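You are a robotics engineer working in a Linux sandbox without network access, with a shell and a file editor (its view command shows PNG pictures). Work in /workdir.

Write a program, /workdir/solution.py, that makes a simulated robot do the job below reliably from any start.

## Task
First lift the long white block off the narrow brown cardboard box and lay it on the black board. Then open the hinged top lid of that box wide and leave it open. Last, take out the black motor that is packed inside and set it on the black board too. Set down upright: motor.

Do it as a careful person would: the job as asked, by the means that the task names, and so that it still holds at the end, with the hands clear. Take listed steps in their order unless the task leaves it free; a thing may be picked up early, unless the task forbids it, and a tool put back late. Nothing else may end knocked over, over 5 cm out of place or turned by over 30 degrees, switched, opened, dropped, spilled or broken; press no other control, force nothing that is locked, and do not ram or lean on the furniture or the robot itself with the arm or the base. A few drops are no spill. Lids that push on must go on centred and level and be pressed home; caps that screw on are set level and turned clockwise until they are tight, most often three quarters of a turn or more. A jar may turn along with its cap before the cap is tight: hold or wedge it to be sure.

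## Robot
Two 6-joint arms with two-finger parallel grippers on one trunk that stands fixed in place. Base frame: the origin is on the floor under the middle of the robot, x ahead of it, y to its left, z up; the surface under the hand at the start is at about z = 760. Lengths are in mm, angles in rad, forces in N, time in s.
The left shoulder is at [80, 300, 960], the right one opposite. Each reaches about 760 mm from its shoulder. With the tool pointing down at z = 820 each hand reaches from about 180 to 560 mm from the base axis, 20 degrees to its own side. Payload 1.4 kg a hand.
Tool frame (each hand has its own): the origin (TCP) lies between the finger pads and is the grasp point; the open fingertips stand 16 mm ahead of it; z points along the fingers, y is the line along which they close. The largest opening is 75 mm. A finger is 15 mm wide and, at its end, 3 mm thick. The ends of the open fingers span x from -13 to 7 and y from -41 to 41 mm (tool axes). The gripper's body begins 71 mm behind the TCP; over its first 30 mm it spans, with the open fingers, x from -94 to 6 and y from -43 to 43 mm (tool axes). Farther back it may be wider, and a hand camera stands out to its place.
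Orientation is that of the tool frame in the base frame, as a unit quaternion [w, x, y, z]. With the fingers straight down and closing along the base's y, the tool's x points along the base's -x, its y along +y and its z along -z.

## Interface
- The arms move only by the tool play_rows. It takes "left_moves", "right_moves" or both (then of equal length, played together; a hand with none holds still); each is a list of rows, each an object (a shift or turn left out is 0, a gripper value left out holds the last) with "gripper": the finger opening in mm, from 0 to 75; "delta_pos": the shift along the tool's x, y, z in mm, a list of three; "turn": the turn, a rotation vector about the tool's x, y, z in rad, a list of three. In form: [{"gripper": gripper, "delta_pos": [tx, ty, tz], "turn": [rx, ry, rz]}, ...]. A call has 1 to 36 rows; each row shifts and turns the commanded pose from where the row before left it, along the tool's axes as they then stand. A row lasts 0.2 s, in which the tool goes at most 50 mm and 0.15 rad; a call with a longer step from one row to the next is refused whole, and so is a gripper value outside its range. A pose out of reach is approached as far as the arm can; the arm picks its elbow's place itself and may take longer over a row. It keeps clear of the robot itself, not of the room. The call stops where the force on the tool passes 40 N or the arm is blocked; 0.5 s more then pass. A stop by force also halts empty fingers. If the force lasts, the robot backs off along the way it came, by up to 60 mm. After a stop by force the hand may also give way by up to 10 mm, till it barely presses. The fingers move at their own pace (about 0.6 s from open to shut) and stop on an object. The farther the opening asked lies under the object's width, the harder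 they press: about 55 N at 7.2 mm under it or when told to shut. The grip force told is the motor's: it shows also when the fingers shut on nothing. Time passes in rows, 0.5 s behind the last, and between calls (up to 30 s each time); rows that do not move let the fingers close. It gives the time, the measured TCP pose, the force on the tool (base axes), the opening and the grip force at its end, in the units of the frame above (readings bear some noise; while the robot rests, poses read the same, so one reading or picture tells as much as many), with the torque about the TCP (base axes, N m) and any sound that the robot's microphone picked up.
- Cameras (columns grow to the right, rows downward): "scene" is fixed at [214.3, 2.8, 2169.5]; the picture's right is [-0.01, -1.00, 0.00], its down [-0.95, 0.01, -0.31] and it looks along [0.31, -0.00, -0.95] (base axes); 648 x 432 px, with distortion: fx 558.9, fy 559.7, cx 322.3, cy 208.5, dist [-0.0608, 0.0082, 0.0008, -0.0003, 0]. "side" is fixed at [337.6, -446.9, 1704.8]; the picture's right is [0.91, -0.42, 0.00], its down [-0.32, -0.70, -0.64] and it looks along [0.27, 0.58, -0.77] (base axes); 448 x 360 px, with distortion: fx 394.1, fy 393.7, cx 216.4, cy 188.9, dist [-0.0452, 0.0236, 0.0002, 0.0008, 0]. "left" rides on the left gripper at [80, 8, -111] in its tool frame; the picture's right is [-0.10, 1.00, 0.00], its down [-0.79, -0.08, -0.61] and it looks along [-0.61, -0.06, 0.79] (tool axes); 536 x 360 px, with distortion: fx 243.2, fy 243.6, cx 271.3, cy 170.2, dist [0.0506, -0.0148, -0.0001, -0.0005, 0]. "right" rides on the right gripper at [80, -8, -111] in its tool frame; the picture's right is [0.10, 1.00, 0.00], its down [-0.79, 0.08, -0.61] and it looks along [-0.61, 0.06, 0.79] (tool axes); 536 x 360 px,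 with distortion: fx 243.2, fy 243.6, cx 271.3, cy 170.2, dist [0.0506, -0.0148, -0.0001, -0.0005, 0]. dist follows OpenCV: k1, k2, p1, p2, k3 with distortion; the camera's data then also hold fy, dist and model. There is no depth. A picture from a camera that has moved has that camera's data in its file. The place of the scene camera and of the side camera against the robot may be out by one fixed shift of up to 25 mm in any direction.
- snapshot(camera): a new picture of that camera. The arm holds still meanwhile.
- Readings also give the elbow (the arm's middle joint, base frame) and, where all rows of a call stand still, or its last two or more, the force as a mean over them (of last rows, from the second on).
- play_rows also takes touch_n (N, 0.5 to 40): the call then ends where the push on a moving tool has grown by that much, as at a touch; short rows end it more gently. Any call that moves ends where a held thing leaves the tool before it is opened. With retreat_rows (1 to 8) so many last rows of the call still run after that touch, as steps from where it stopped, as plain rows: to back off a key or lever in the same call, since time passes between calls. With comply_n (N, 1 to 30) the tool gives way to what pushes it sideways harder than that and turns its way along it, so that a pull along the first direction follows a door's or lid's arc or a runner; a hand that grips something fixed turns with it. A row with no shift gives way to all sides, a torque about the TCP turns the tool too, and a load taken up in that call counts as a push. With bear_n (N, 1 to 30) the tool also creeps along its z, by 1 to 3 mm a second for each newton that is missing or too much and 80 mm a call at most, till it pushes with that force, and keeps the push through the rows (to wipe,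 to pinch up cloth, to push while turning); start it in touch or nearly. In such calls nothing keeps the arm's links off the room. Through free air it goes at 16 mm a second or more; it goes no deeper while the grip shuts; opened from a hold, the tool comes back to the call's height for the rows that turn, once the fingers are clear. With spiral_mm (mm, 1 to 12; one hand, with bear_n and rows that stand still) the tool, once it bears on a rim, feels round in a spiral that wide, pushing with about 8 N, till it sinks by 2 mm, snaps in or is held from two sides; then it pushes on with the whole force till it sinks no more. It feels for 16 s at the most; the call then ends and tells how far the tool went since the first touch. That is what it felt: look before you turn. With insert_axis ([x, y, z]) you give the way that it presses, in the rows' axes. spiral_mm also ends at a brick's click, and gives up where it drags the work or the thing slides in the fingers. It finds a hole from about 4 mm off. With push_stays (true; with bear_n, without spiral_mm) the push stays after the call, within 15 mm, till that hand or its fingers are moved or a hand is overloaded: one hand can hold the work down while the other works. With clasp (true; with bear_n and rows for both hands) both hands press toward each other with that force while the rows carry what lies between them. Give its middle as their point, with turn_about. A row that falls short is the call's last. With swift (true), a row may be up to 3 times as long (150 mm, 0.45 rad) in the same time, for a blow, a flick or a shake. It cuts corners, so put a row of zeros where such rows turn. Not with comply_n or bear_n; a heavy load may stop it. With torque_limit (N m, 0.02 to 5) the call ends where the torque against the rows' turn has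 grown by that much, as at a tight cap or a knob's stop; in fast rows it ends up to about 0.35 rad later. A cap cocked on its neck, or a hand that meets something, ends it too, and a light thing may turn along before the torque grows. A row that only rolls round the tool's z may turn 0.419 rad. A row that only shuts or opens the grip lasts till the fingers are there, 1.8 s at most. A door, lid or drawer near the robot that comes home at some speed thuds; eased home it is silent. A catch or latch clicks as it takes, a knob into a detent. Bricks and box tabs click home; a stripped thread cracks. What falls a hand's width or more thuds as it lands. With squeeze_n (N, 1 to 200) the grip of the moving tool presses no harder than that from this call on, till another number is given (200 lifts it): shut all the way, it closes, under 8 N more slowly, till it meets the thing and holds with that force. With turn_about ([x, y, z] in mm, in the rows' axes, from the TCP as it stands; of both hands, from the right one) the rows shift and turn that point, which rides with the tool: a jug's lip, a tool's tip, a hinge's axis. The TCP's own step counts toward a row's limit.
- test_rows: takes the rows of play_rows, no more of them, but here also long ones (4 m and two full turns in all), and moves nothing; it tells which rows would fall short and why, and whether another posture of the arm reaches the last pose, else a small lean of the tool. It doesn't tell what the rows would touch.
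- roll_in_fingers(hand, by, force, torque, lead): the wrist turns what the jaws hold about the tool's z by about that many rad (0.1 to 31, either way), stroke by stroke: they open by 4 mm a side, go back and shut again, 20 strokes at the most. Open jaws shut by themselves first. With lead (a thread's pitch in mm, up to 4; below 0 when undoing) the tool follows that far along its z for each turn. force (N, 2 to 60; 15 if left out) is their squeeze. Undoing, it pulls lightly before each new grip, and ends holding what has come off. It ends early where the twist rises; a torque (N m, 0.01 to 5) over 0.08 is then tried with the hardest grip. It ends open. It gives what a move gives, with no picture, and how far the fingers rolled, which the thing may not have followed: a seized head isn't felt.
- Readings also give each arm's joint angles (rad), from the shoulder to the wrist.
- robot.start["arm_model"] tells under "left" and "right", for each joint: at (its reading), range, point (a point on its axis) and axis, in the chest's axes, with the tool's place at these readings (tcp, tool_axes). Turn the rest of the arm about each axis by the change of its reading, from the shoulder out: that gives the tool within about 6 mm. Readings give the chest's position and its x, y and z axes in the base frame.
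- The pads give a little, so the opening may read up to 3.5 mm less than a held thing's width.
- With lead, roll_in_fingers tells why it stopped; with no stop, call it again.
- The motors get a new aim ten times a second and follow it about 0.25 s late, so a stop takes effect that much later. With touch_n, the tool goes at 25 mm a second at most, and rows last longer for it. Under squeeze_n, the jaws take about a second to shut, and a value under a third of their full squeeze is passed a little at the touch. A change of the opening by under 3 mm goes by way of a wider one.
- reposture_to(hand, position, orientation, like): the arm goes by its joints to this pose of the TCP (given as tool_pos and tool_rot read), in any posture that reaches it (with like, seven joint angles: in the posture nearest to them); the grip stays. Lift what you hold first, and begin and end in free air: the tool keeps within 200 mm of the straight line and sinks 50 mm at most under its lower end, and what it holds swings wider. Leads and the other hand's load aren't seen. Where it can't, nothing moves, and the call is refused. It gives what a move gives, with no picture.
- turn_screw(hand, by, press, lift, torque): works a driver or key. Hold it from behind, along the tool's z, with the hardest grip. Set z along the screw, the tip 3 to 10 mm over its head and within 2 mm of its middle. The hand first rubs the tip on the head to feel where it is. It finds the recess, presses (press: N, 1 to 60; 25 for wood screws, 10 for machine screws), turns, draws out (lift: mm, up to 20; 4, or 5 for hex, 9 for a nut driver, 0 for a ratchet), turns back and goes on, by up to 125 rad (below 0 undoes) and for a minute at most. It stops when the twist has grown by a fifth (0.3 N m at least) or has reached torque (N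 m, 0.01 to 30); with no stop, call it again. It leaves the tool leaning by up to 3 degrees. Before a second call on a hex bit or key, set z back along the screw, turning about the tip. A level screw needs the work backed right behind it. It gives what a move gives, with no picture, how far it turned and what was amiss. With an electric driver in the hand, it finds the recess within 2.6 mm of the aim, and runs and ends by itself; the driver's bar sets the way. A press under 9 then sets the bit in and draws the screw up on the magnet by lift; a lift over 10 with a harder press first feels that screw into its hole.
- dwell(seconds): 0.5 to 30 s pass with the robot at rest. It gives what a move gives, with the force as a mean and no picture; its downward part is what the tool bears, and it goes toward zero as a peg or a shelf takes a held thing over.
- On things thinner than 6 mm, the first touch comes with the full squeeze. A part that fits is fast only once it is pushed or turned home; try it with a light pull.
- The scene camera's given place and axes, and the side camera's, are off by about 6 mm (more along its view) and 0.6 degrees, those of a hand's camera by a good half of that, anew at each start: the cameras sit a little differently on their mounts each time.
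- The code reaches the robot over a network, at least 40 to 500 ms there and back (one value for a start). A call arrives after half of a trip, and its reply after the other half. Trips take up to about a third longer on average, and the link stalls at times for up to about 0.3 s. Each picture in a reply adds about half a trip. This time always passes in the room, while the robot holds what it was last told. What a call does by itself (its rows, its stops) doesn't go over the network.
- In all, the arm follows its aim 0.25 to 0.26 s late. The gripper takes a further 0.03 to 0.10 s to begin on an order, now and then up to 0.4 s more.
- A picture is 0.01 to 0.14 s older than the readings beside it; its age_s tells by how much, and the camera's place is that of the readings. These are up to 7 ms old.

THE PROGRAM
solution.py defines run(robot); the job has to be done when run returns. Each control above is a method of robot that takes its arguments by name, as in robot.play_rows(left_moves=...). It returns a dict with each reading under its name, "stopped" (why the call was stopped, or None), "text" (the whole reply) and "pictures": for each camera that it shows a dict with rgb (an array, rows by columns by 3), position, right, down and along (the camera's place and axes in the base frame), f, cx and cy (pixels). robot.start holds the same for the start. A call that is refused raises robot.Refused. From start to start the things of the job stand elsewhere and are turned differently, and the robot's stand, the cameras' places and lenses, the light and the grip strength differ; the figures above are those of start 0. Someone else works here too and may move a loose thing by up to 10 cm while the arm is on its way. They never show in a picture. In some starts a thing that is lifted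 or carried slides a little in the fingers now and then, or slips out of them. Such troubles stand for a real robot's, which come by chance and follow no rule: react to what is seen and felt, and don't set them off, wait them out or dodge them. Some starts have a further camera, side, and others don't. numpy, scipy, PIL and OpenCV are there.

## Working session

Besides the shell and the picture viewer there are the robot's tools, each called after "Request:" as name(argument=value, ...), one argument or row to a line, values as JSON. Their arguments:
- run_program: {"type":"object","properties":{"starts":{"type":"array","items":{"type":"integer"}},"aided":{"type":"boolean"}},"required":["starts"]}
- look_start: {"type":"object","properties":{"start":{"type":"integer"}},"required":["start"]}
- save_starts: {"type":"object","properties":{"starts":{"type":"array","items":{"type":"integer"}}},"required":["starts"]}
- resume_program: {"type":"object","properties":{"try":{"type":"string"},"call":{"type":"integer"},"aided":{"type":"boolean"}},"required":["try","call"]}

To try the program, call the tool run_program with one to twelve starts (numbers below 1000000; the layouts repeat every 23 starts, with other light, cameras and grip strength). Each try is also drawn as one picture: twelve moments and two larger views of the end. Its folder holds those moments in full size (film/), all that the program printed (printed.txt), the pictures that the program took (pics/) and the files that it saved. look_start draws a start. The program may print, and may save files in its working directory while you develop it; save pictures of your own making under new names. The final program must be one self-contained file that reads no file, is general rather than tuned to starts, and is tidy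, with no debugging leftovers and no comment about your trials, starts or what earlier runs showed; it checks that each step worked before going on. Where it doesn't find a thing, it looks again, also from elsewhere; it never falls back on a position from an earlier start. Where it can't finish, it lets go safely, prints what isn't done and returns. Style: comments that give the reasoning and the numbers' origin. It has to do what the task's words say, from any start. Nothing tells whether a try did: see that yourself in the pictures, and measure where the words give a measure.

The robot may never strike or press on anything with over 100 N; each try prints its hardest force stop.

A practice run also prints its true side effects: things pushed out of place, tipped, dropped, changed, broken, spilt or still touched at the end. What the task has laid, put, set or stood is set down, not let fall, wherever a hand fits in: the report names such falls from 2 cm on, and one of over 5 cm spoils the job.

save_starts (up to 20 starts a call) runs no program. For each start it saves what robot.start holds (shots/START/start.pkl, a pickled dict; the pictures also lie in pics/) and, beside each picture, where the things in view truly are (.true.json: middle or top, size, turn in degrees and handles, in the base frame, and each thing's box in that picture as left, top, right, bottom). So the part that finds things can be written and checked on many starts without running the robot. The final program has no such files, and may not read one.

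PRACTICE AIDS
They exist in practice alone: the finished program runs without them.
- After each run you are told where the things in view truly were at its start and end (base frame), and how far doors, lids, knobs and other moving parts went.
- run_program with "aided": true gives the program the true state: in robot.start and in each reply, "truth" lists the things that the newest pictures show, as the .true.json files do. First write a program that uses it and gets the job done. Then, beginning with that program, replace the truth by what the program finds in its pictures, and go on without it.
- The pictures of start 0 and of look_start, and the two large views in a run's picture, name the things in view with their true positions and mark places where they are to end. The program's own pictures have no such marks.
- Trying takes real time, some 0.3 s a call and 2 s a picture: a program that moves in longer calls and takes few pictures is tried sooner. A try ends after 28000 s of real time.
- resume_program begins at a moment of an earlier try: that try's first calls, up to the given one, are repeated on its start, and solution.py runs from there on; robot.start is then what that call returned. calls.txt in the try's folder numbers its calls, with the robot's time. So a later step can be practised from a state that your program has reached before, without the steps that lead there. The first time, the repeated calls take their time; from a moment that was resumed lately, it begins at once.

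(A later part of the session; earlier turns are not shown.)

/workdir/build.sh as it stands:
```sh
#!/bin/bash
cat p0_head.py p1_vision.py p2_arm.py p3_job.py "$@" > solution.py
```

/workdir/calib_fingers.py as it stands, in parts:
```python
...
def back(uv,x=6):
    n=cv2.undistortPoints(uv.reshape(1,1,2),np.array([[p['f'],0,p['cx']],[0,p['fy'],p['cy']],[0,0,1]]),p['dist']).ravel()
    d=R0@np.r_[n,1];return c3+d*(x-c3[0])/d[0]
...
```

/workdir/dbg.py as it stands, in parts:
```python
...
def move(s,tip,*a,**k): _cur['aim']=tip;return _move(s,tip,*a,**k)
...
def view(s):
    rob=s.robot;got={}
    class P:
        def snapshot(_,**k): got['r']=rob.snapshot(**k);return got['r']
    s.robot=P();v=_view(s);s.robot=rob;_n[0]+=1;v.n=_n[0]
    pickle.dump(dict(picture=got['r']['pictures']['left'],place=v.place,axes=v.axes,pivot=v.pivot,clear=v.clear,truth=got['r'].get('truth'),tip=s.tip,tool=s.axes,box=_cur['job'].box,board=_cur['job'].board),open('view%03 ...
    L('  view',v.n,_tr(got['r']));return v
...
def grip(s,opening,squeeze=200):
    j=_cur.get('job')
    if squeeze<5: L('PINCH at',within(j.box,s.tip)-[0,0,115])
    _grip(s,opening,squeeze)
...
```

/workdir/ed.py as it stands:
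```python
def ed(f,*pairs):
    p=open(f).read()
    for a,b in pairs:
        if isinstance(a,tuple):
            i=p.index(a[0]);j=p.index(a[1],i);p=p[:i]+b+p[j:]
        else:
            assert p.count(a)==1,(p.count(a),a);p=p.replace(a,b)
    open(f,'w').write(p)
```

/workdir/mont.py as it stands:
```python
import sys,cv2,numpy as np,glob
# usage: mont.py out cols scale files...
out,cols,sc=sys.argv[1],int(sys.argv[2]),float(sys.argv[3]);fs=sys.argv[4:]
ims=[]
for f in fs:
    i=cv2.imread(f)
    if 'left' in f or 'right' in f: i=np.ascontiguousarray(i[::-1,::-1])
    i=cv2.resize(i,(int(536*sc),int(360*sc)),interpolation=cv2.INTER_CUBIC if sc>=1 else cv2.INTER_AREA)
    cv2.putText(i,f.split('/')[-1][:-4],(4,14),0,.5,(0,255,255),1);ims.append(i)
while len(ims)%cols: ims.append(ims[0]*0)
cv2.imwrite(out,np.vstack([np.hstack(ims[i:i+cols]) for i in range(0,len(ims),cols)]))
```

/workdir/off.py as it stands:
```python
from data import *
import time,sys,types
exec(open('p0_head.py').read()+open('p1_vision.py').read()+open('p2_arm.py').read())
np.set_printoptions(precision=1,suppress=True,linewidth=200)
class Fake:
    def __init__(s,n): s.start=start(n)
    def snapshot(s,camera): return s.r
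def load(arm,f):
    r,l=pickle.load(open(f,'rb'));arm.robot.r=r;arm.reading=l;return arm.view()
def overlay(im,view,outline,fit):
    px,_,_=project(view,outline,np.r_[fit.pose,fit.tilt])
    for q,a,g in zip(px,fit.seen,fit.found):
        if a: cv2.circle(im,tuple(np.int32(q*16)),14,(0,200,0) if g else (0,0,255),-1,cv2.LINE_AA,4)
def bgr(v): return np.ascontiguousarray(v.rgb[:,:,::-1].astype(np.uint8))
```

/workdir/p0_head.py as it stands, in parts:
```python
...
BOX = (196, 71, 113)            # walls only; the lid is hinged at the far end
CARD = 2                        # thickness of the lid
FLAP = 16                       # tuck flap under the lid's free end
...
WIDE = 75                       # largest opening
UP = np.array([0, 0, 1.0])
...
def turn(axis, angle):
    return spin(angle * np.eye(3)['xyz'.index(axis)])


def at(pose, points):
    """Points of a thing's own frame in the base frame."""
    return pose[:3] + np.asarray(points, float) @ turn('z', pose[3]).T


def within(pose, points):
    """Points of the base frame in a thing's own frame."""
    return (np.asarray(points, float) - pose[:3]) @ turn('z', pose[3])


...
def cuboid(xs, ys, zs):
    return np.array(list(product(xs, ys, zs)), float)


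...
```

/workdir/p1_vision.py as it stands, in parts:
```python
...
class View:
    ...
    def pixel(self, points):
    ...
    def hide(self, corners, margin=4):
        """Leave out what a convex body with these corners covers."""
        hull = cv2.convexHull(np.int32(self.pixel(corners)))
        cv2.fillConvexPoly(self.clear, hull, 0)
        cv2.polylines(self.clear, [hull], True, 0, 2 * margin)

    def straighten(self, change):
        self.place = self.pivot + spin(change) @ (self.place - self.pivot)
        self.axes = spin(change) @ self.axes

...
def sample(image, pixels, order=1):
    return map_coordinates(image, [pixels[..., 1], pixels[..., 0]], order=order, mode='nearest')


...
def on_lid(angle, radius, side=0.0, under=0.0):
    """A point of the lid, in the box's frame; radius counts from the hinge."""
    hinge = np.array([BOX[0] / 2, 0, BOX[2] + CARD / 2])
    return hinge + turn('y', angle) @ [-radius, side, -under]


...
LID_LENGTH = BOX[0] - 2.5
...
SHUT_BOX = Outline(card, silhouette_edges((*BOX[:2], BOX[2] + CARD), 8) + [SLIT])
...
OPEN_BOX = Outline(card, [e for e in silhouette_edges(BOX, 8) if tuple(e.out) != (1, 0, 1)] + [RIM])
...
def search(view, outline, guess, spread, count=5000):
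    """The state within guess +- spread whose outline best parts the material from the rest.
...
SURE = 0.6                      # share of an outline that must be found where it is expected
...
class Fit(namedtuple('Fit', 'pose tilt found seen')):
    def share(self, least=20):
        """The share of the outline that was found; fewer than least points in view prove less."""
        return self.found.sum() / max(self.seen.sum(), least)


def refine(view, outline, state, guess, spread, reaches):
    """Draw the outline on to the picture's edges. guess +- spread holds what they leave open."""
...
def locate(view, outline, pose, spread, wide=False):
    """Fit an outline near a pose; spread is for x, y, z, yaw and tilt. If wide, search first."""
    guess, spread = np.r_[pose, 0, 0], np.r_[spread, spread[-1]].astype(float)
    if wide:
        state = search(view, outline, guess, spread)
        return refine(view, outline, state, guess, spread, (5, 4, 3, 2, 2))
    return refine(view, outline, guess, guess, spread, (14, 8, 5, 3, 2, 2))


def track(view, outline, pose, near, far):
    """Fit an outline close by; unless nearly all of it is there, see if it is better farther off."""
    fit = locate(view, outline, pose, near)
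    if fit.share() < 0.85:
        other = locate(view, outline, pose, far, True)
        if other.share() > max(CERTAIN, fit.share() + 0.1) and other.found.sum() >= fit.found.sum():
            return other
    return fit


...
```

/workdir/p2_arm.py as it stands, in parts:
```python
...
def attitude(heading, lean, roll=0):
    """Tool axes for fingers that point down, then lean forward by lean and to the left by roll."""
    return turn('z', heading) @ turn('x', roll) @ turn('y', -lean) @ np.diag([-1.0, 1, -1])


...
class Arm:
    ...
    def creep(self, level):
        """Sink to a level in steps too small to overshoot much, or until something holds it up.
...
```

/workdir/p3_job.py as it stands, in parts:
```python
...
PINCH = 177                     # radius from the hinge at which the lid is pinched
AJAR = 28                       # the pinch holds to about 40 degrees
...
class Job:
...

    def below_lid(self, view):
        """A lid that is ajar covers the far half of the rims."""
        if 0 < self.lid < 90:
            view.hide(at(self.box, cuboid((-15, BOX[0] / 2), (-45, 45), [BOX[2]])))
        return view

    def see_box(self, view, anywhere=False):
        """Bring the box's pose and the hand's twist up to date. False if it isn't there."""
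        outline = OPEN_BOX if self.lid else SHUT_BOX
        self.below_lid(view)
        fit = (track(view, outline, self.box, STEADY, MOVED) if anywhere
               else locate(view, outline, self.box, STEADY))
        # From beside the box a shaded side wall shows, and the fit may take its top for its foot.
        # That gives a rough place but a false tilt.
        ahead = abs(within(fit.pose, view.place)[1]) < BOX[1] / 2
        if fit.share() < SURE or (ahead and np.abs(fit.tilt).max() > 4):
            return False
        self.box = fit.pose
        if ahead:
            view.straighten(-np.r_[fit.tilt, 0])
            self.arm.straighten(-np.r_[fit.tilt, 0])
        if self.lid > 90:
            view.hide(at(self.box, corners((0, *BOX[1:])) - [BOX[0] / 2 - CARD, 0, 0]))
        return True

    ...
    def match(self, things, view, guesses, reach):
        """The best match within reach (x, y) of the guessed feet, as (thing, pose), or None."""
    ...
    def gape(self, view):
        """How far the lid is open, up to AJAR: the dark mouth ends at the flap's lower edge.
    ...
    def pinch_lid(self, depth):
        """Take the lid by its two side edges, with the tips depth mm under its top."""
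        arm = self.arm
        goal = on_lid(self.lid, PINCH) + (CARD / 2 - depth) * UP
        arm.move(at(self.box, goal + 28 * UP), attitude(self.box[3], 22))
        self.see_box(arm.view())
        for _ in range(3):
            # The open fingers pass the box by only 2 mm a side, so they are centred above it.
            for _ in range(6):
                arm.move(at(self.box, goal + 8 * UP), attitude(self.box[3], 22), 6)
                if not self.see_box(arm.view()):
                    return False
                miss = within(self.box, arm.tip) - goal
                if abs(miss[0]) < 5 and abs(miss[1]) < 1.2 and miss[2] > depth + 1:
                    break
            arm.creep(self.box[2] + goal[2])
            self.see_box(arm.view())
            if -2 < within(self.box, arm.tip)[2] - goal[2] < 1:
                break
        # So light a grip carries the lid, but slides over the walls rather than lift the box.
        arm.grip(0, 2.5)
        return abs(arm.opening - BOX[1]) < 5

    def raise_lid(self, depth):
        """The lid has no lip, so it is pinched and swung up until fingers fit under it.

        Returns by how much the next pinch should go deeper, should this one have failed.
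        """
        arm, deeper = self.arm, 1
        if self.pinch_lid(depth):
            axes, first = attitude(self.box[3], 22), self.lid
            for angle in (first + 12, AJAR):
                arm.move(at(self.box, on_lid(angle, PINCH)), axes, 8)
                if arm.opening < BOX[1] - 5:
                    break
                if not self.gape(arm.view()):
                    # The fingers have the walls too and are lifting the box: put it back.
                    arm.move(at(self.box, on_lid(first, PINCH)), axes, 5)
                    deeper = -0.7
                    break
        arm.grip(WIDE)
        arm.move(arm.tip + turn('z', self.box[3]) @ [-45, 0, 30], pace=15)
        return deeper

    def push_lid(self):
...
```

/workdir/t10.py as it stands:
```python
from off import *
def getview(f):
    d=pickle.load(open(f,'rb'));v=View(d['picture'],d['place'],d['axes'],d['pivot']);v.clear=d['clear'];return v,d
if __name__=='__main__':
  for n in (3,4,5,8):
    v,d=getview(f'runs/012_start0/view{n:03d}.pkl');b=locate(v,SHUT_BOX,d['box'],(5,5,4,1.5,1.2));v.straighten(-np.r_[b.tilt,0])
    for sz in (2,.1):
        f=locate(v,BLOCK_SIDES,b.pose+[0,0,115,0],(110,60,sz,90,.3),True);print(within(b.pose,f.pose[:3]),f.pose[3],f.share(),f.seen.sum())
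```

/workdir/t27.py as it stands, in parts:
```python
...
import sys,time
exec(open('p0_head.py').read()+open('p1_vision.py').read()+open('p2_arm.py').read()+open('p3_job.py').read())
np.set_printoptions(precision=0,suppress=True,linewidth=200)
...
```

View /workdir/v/a.png

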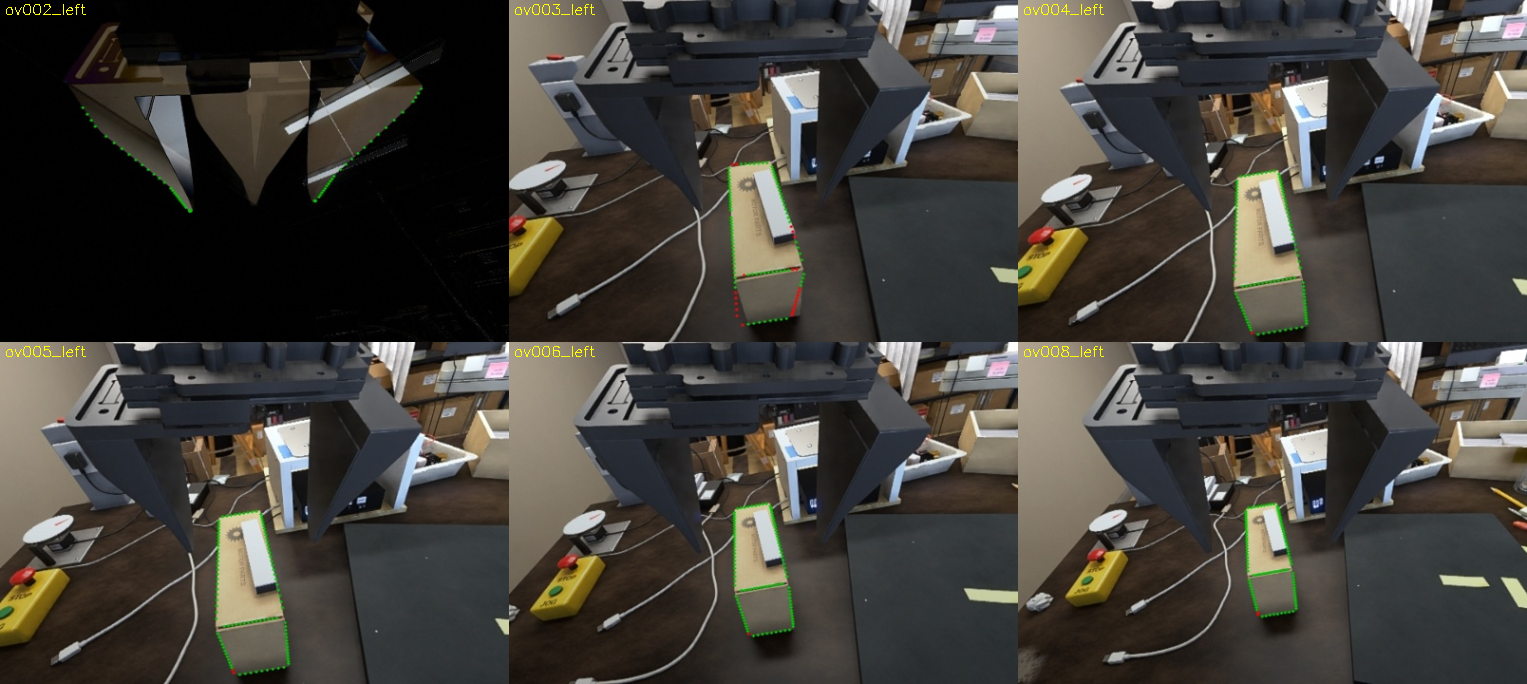

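```bash
cd /workdir; awk '/> open_lid/{n++} n>=1' runs/034_start79/log.txt | cut -c1-150 | head -95
```

```text
> open_lid
> lid_angle
   t84 mv 8 tip [480.5 156.3 995.3] aim [477.3 158.6 995.4] lean 16 bend 29 F [-9  3 -5] op 74.8  
  view 14 
     fit ['SHUT_BOX']  [591.8 158.  760.2  -0.3] [-0.1  0.3] 1.00 108
> gape
< gape 0
< lid_angle 0
> raise_lid 2.3
> pinch_lid 2.3
   t86 mv 4 tip [512.4 156.8 897.1] aim [512.8 158.5 900.9] lean 22 bend 57 F [ 8 -3  1] op 74.8  
  view 15 
     fit ['SHUT_BOX']  [592.6 161.1 760.4   0.2] [ 0.2 -0.8] 0.96 100
   t87 mv 3 tip [513.  160.9 876.3] aim [513.6 160.9 881.1] lean 21 bend 62 F [ 6 -2  2] op 74.8  
  view 16 
     fit ['SHUT_BOX']  [591.7 161.3 760.3   0.1] [-0.1  0.3] 1.00 105
   t88 mv 1 tip [513.4 160.6 875. ] aim [513.1 160.9 874. ] lean 22 bend 62 F [ 4 -2  0] op 74.8  
   t89 mv 1 tip [513.4 160.7 873.8] aim [513.4 160.6 873.6] lean 22 bend 62 F [ 4 -2  1] op 74.8  
   t90 mv 1 tip [513.8 160.8 873.5] aim [513.4 160.7 872.6] lean 22 bend 62 F [ 3 -2  1] op 74.8  
   t91 mv 1 tip [513.7 161.  873.5] aim [513.8 160.8 875.5] lean 22 bend 62 F [ 3 -2  0] op 74.8  
  view 17 
     fit ['SHUT_BOX']  [591.8 161.2 760.1   0.1] [-0.1  0. ] 1.00 104
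PINCH at [-78.1  -0.1  -1.6]
   t93 grip 1 tip [513.6 161.1 873.5] aim None lean 22 bend 62 F [-1  0  1] op 70.6  
< pinch_lid True
   t94 mv 5 tip [516.1 161.8 908.6] aim [516.7 161.1 910.9] lean 22 bend 55 F [-3  1 -2] op 70.1  
  view 18 
> gape
< gape 17
   t96 mv 7 tip [517.1 162.3 916.4] aim [533.5 161.1 957.2] lean 22 bend 53 F [-1  0 -1] op 59.4 stopped in row 3 (left hand): the held thing left the
   t97 grip 1 tip [517.  161.3 916.2] aim None lean 22 bend 53 F [-5  1 -2] op 75.1  
   t99 mv 4 tip [473.9 161.9 941.9] aim [472.  161.2 946.2] lean 22 bend 63 F [ 9 -2  2] op 75.1  
< raise_lid 1
> lid_angle
   t100 mv 2 tip [ 475.   160.8 1002.4] aim [476.8 161.1 995.1] lean 17 bend 32 F [-10   3  -4] op 75.1  
  view 19 
     fit ['OPEN_BOX']  [593.2 161.9 758.2   0.4] [0.  0.5] 0.82 65
     fit ['OPEN_BOX'] W [593.6 161.4 757.9   0.1] [0.1 0.5] 0.83 65
> gape
< gape 17
< lid_angle 17
> raise_lid 3.3
> pinch_lid 3.3
   t102 mv 3 tip [520.5 161.8 950.9] aim [522.  161.5 949.6] lean 22 bend 41 F [ 6 -4  4] op 75.1  
  view 20 
     fit ['OPEN_BOX']  [592.9 161.5 759.    0.1] [ 0.4 -0.1] 0.64 36
   t104 mv 4 tip [521.9 161.2 927.2] aim [521.6 161.4 930.5] lean 21 bend 46 F [ 4 -1  3] op 75.1  
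  view 21 
     fit ['OPEN_BOX']  [592.  159.2 758.1  -0.2] [-0.1 -0.2] 0.69 42
   t105 mv 1 tip [519.4 161.5 920.3] aim [520.7 159.4 929.6] lean 21 bend 49 F [-2  1 -1] op 75.1  
  view 22 
     fit ['OPEN_BOX']  [592.1 158.5 758.1  -0.4] [-0.1  0. ] 0.73 45
   t106 mv 2 tip [521.9 158.9 930.5] aim [520.9 159.  929.6] lean 22 bend 47 F [-1  1 -3] op 75.1  
  view 23 
     fit ['OPEN_BOX']  [592.  158.6 758.5  -0.4] [-0.1 -0.1] 0.68 40
   t107 mv 1 tip [523.2 158.6 930.9] aim [521.9 159.  927.5] lean 22 bend 47 F [ 5 -1  1] op 75.1  
   t108 mv 1 tip [522.1 158.9 926.7] aim [523.2 158.6 927.9] lean 22 bend 48 F [ 5 -2  1] op 75.1  
   t108 mv 1 tip [522.8 158.9 924.1] aim [522.1 158.9 923.7] lean 22 bend 49 F [ 6 -2  1] op 75.1  
   t109 mv 1 tip [522.7 158.4 922.3] aim [522.8 158.9 922.6] lean 22 bend 49 F [ 6 -1  1] op 75.1  
   t110 mv 1 tip [522.6 158.3 922.4] aim [522.7 158.4 924.3] lean 22 bend 49 F [ 3 -2  0] op 75.1  
  view 24 
     fit ['OPEN_BOX']  [591.8 158.3 758.7  -0.4] [-0.  -0.2] 0.67 42
PINCH at [-69.2  -0.5  48.7]
   t116 grip 1 tip [522.4 158.6 924.4] aim None lean 22 bend 49 F [ 0 -1  0] op 0.1  
< pinch_lid False
   t117 grip 1 tip [521.4 158.5 925. ] aim None lean 22 bend 49 F [2 0 0] op 74.7  
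   t118 mv 4 tip [479.8 158.  954.9] aim [476.4 158.8 955. ] lean 22 bend 59 F [ 6 -2  2] op 74.7  
< raise_lid 1
> lid_angle
   t119 mv 2 tip [472.3 158.1 999. ] aim [476.8 159.1 993.7] lean 17 bend 36 F [-8  1 -4] op 74.7  
  view 25 
     fit ['OPEN_BOX']  [593.6 161.  758.2   0. ] [-0.2  0.6] 0.80 65
     fit ['OPEN_BOX'] W [591.6 149.1 758.9  -8. ] [-0.3  0.3] 0.67 70
> gape
< gape 17
< lid_angle 17
> raise_lid 4.3
> pinch_lid 4.3
   t122 mv 3 tip [521.2 160.8 950.2] aim [522.3 161.  948.6] lean 21 bend 39 F [ 5 -3  3] op 74.7  
  view 26 
     fit ['OPEN_BOX']  [591.9 161.9 758.3   0. ] [ 0.4 -0.2] 0.64 36
   t124 mv 4 tip [521.5 161.8 918.1] aim [520.6 161.9 928.8] lean 21 bend 47 F [ 6 -2  1] op 74.7  
  view 27 
     fit ['OPEN_BOX']  [592.3 160.7 758.9   0. ] [-0.1 -0.2] 0.70 46
   t125 mv 2 tip [521.9 161.8 929.2] aim [521.1 160.7 929.3] lean 22 bend 48 F [ 8 -2  1] op 74.7  
  view 28 
     fit ['OPEN_BOX']  [592.  159.6 759.   -0.1] [ 0.1 -0.2] 0.65 40
   t126 mv 1 tip [521.6 160.9 929.4] aim [520.7 159.8 929.5] lean 22 bend 48 F [3 0 0] op 74.7  
  view 29 
     fit ['OPEN_BOX']  [591.4 158.5 758.9  -0.2] [-0.  -0.1] 0.70 40
   t127 mv 1 tip [520.6 159.5 930.4] aim [520.2 158.7 929.3] lean 22 bend 49 F [ 8 -2  3] op 74.7  
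  view 30 
     fit ['OPEN_BOX']  [591.6 157.9 758.9  -0.3] [ 0.2 -0.1] 0.68 40
   t128 mv 1 tip [519.6 159.7 927.1] aim [520.5 159.4 927.4] lean 22 bend 50 F [ 7 -1  2] op 74.7  
   t128 mv 1 tip [520.3 159.5 926.2] aim [519.6 159.7 924.1] lean 22 bend 50 F [ 6 -3  1] op 74.7  
```

```bash
cd /workdir; python3 mont.py v/a.png 2 1.4 runs/034_start79/ov0{19,24}_left.jpg; grep -h "PINCH\|lid_angle \|pinch_lid\b.*[0-9]" runs/03[1-4]*/log.txt | tr '\n' ' ' | sed 's/> pinch_lid/\n/g' | cut -c1-80 | awk '{print}' | grep -v "lid_angle 2[78] " | head -50
```

```text
< lid_angle 0 
 2.3 PINCH at [-78.8   0.9  -1.9] < lid_angle 0 
 2.3 PINCH at [-75.7  -2.   -1.6] < lid_angle 0 
 2.3 PINCH at [-79.    1.8  -3.7] < lid_angle 0 
 1.5999999999999999 PINCH at [-79.9  -0.5  -1. ] < lid_angle 0 
 2.5999999999999996 PINCH at [-79.6   1.2  -3.3] < lid_angle 0 
 2.3 PINCH at [-78.6   0.8  -2. ] < lid_angle 18 
 2.3 PINCH at [-77.    0.1  -2.7] < lid_angle 0 
 2.3 PINCH at [-78.1  -0.1  -1.6] < lid_angle 17 
 3.3 PINCH at [-69.2  -0.5  48.7] < lid_angle 17 
 4.3 PINCH at [-72.3   0.5  47. ] < lid_angle 17 
 4.5 PINCH at [-69.2  -0.9  46.8] < lid_angle 17 
 4.5 PINCH at [-71.5   1.2  45.5] < lid_angle 17 
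 4.5 PINCH at [-73.2   0.2  47.4] < lid_angle 17 
 4.5 PINCH at [-69.   -0.5  47. ] < lid_angle 17 
 4.5 PINCH at [-70.9  -0.9  47.3] < lid_angle 0 
```

View /workdir/v/a.png

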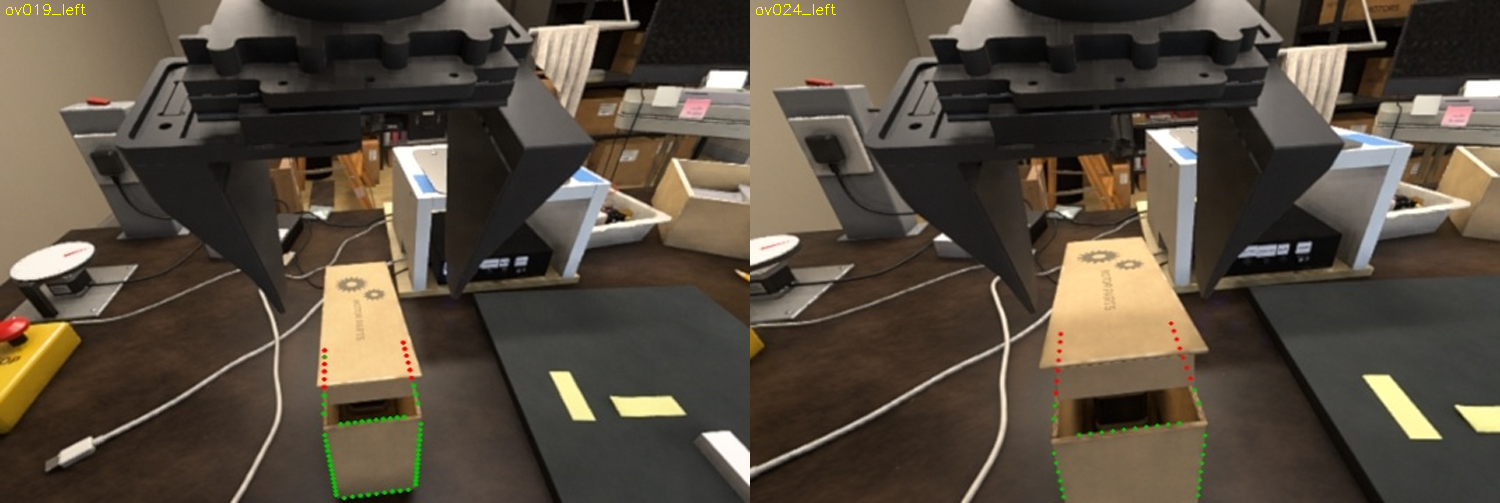

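```bash
cd /workdir; cat > t29.py <<'E'
from t10 import *
import re,glob,os
rows=[]
for lg in sorted(glob.glob('runs/02[5-8]*/log.txt')+glob.glob('runs/03[1-9]*/log.txt')):
    run=os.path.dirname(lg);n=None;box=None;prev=''
    for l in open(lg):
        m=re.match(r'  view (\d+)(.*)',l)
        if m: n=int(m[1]);tl=re.search(r'lid ([-\d.]+)',m[2]);fit=False
        if re.match(r"     fit \['(SHUT|OPEN)_BOX",l): fit=l
        m=re.match(r'< gape (\d+)',l)
        if m:
            v,d=getview(f'{run}/view{n:03d}.pkl');box=d['box']
            if fit:
                f=locate(v,OPEN_BOX if 'OPEN' in fit else SHUT_BOX,box,(5,5,4,1.5,1.2));box=f.pose;v.straighten(-np.r_[f.tilt,0])
            prof=[sample(v.rgb[...,1],v.pixel(at(box,[on_lid(a,LID_LENGTH,s,FLAP) for s in (-24,-12,0,12,24)]))).min() for a in range(7,28)]
            wall=np.median(sample(v.rgb[...,1],v.pixel(at(box,cuboid([-98],(-24,0,24),(95,105))))))
            rows.append((run[5:],n,bool(fit),int(m[1]),float(tl[1]) if tl else -1,wall,np.array(prof)))
pickle.dump(rows,open('v/gape.pkl','wb'))
E
python3 t29.py; python3 - <<'E'
import pickle,numpy as np
np.set_printoptions(linewidth=200)
R=pickle.load(open('/workdir/v/gape.pkl','rb'));print(len(R))
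for r in R:
    if 0<r[3]<28 and (r[2] or r[4]>=0) and not(r[0].endswith('79') and r[1]>20): print(r[0],r[1],int(r[2]),r[3],r[4],int(r[5]),r[6].astype(int))
print('shut: wall, min',[(int(r[5]),int(r[6][0])) for r in R if r[3]==0][::3])
print('open: wall, max',[(int(r[5]),int(r[6][:16].max())) for r in R if r[3]==28][::4])
E
```

```text
323
025_start12 20 0 9 9.1 216 [ 17  37 192 196 197 194 195 193 133 131 123 142 161 210 232 239 239  83  65  73  48]
025_start12 22 1 27 26.3 254 [ 28  32  14  14  17  17  19  42  40  36  38  36  37  40  47  50  56  61  61 117 238]
025_start17 15 0 15 9.9 80 [  6  29  35  76  76  76  75  76 119 138 130 126 137  45  64  33  15  14  18  27  60]
025_start2 19 0 9 9.3 208 [  9  23 189 195 195 195 194 192 132 128 111 105 120  54 126 144 201  50  57  42  32]
025_start3 22 0 12 11.4 253 [  4   5  29  28  23 236 233 233 232 230 139 145 129 141 166 194 199 145  54  57  39]
026_start12 20 0 10 9.9 215 [  8  35  62 196 196 197 196 194 127 135 134 126 145 175 203 235 239 229  78  66  73]
026_start2 18 0 12 11.6 206 [  8   6  20  25  28 193 194 194 194 192 120 124 104 122 120 165 194 198  75  54  55]
026_start3 21 0 13 12.7 229 [  4   5  12  16  16  21 206 209 209 207 206 169 128 115 126 144 169 178 112  46  48]
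026_start3 23 1 27 26.3 240 [ 10  13   5   5   6   7  10  24  34  59  42  40  31  31  34  39  38  38  38  67 220]
026_start4 14 0 10 9.3 223 [  5  25  29 212 211 214 213 213 141 136 131 129 141 185 213 218 158  58  60  44  33]
027_start52 25 1 21 -1 148 [ 19  30  38  19  23  26  30  35  61  79  78  80  87  95 120 121  97  83  58  33  24]
027_start58 18 1 24 -1 154 [ 14  13   7   7   7   8  12  13  14  16  17  19  32  37  39  44  42 128 145 146 147]
027_start59 18 1 20 -1 152 [ 27  26  41  33  27  31  36  42  68  90  89  94 108 132 141 153 152 119  97  61  43]
027_start59 28 1 19 -1 154 [ 89  90  92  93  92  94  94  93  94  94  94  99 115 121 121 120 105  66  39  34  43]
028_start69 22 1 22 -1 157 [ 18  32  41  21  25  28  31  37  54  79  79  78  77  93 119 122 105  88  59  35  24]
031_start0 25 0 12 11.8 195 [  8  16  26  32  32 150 171 172 171 169 164 133 111 118 141 183 194 199 194  58  59]
031_start1 15 0 10 9.7 154 [  4   2  26 148 146 146 147 146 126 136 135 123 136 159 149 200 209  42  61  58  62]
031_start6 19 0 8 9.3 181 [ 13 133 173 170 170 169 165 121 130 117 101 105  42  87 150  87  36  34  65  92  68]
032_start1 27 0 12 11.9 170 [  6   5  31  34  34 165 164 164 163 163 151 150 143 144 167 174 224 234 170  68  66]
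032_start13 33 0 11 10.8 175 [  4   5  23  24 159 163 163 162 161 145 143 132 132 156 148 202 207  82  57  59  38]
032_start15 14 0 17 11.7 109 [  4  15  19  21  24  99  98  98  98  98 136 156 147 160 184 141 154 158  65  67  52]
032_start15 15 1 18 17.2 115 [ 17  23   7   7   9   8  14  32  65  69  85 115 115 117 116 138 241 248 248 247 246]
032_start6 24 0 11 10.5 176 [  6   8  28  30 161 165 165 165 166 133 126 113 110 118 106 111  70  40  81  61  64]
032_start8 15 0 10 10.2 254 [ 27  27  28 249 251 251 250 249 199 157 143 141 153 196 225 228 227  76  68  56  42]
033_start1 15 0 12 11.6 171 [  5   4   7  31  37 162 162 163 164 163 141 149 142 138 158 163 214 232 132  69  64]
033_start15 17 0 18 12.8 115 [  7  18  23  25  25  32 107 106 105 106 107 142 165 159 172 210 163 168  71  71  58]
033_start16 14 0 11 10.5 252 [  5   5  28  29 223 229 226 225 226 152 140 135 134 142 183 199 204 104  56  59  40]
033_start21 15 0 11 10.5 157 [  8  17  27  26 150 153 152 153 152 149 155 150 162 185 133 200 221 223  78  82  69]
034_start72 21 1 27 -1 175 [ 10   9  12   4   6   6   7   7   9  17  18  18  20  23  26  38  39  43  43  44 171]
034_start79 19 1 17 -1 98 [ 13  15  19   5  46  94  93  93  93 107 193 206 207 206 205 205 205 200 200 196 204]
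034_start81 21 1 27 -1 204 [  9  11   5   2   4   4  11  11  10  10   9  12  16  22  29  36  30  34  34  29 141]
shut: wall, min [(230, 254), (245, 211), (236, 207), (162, 201), (118, 176), (154, 253), (161, 237), (184, 216), (198, 226), (184, 180), (155, 235), (202, 209), (148, 194), (180, 175), (192, 186), (191, 231), (254, 252), (254, 225), (184, 201), (136, 211), (125, 199), (177, 201)]
open: wall, max [(26, 49), (76, 93), (192, 76), (254, 74), (20, 38), (239, 72), (34, 36), (157, 32), (194, 47), (190, 89), (127, 76), (140, 59), (153, 71), (115, 40), (219, 34), (155, 37), (254, 49), (195, 42), (194, 43), (87, 21), (103, 22), (191, 46), (199, 47), (162, 36), (140, 34), (171, 98), (227, 61), (205, 76), (173, 93), (186, 87), (171, 86), (190, 84), (118, 108), (192, 73), (254, 83), (172, 95), (54, 42), (152, 46), (183, 70), (197, 85), (110, 90), (144, 65), (141, 85), (206, 81), (135, 69), (209, 72), (146, 63), (173, 84)]
```

```bash
cd /workdir; python3 - <<'E'
from ed import ed
ed('p3_job.py',
(("    def below_lid(","    def see_box("),'''    def below_lid(self, view):
        """A lid that is ajar covers the rims, and the more of them the lower it stands."""
        if 0 < self.lid < 90:
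            near = np.interp(self.lid, (7, AJAR), (-85, -15))
            view.hide(at(self.box, cuboid((near, BOX[0] / 2), (-45, 45), [BOX[2]])))
        return view

'''),
("""        if fit.share() < SURE or (ahead and np.abs(fit.tilt).max() > 4):
            return False
""","""        # A large change of the twist is believed only if nearly all of the outline agrees.
        if fit.share() < (0.93 if ahead and np.abs(fit.tilt).max() > 4 else SURE):
            return False
"""),
(("        goal = on_lid(self.lid, PINCH) + (CARD / 2 - depth) * UP","        # So light a grip carries"),
'''        top = on_lid(self.lid, PINCH) + CARD / 2 * UP
        arm.move(at(self.box, top + 26 * UP), attitude(self.box[3], 22))
        self.see_box(arm.view())
        for _ in range(3):
            # The open fingers pass the box by only 2 mm a side, so they are centred above it.
            for _ in range(6):
                arm.move(at(self.box, top + 6 * UP), attitude(self.box[3], 22), 6)
                if not self.see_box(arm.view()):
                    return False
                miss = within(self.box, arm.tip) - top
                if abs(miss[0]) < 5 and abs(miss[1]) < 1.2 and miss[2] > 1:
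                    break
            arm.creep(self.box[2] + top[2] - depth)
            self.see_box(arm.view())
            if -2 < within(self.box, arm.tip)[2] - top[2] + depth < 1:
                break
'''),
(("        arm, deeper = self.arm, 1\n","        arm.grip(WIDE)\n        arm.move(arm.tip + turn('z', self.box[3]) @ [-45, 0, 30]"),
'''        arm, deeper = self.arm, 1
        # Where the flap lies in shade, gape reads the lid's top instead, up to 7 degrees too high.
        # So once the lid is ajar the tips go well under it, though not down to the walls.
        dip = min(2.5 * self.lid, 25)
        if self.pinch_lid(depth + dip):
            axes, first = attitude(self.box[3], 22), self.lid
            for angle in (first + 12, max(first + 15, AJAR)):
                arm.move(at(self.box, on_lid(angle, PINCH) - dip * UP), axes, 8)
                if arm.opening < BOX[1] - 5:
                    break
                if not self.gape(arm.view()):
                    # The fingers have the walls too and are lifting the box: put it back.
                    arm.move(at(self.box, on_lid(first, PINCH) - dip * UP), axes, 5)
                    deeper = -0.7
                    break
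'''))
ed('p1_vision.py',
(("    if wide:\n        state = search","def track("),'''    far, near = (14, 8, 5, 3, 2, 2), (5, 4, 3, 2, 2)
    if not wide:
        return refine(view, outline, guess, guess, spread, far)
    # The search may leave some edges of a large thing many pixels out; on a small one so long a
    # reach would stray to other edges.
    state = search(view, outline, guess, spread)
    return max((refine(view, outline, state, guess, spread, reaches)
                for reaches in [near] + [far] * (outline.span >= 15)), key=Fit.share)


'''))
E
cat > t30.py <<'E'
from t10 import *
import glob,re
from multiprocessing import Pool
def f(p):
    v,d=getview(p);g=np.r_[d['box'],0,0];sp=np.array([50,50,12,10,7,7.]);st=search(v,SHUT_BOX,g,sp)
    a=refine(v,SHUT_BOX,st,g,sp,(5,4,3,2,2));b=refine(v,SHUT_BOX,st,g,sp,(14,8,5,3,2,2))
    return p,a.share(),b.share(),a.tilt,b.tilt,a.pose-b.pose
if __name__=='__main__':
    R=Pool(4).map(f,sorted(glob.glob('runs/02[5-9]*/view003.pkl')+glob.glob('runs/03*/view003.pkl')))
    print(len(R))
    for r in R:
        if min(r[1:3])<.93 or np.abs(r[3]-r[4]).max()>.5: print(r[0][5:18],'%.2f %.2f'%r[1:3],*r[3:])
E
python3 t30.py; nproc
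```

```text
59
025_start17/v 0.87 0.87 [-0.4  3.4] [-0.4  3.4] [0. 0. 0. 0.]
027_start54/v 0.91 0.91 [-1.2  1.1] [-1.2  1.1] [-0.  0. -0. -0.]
027_start60/v 0.93 0.93 [-0.8  2.6] [-0.8  2.6] [-0.  0.  0. -0.]
028_start54/v 0.91 0.91 [-1.3  1.2] [-1.3  1.2] [ 0. -0. -0. -0.]
028_start64/v 0.89 0.89 [-2.4 -2.7] [-2.4 -2.7] [-0. -0.  0. -0.]
029_start8/vi 0.92 0.92 [-1.2  1.3] [-1.2  1.3] [ 0. -0.  0.  0.]
030_start8/vi 0.92 0.92 [-1.2  1.3] [-1.2  1.3] [-0.  0.  0.  0.]
031_start8/vi 0.92 0.92 [-1.3  1.1] [-1.3  1.1] [ 0.  0. -0.  0.]
032_start8/vi 0.92 0.92 [-1.3  1.1] [-1.3  1.1] [ 0. -0.  0. -0.]
033_start16/v 0.92 0.92 [-1.   1.4] [-1.   1.4] [-0. -0.  0. -0.]
034_start73/v 0.78 0.95 [ 3.3 -2.8] [-4.2 -3.4] [  0.3 -18.4   3.2   0.8]
034_start75/v 0.92 0.92 [-0.5  0.4] [-0.5  0.4] [-0.  0.  0. -0.]
034_start77/v 0.91 0.91 [-1.4  1. ] [-1.4  1. ] [ 0. -0.  0.  0.]
2
```

```bash
cd /workdir; ./build.sh dbg.py; echo ok
```

```text
ok
```

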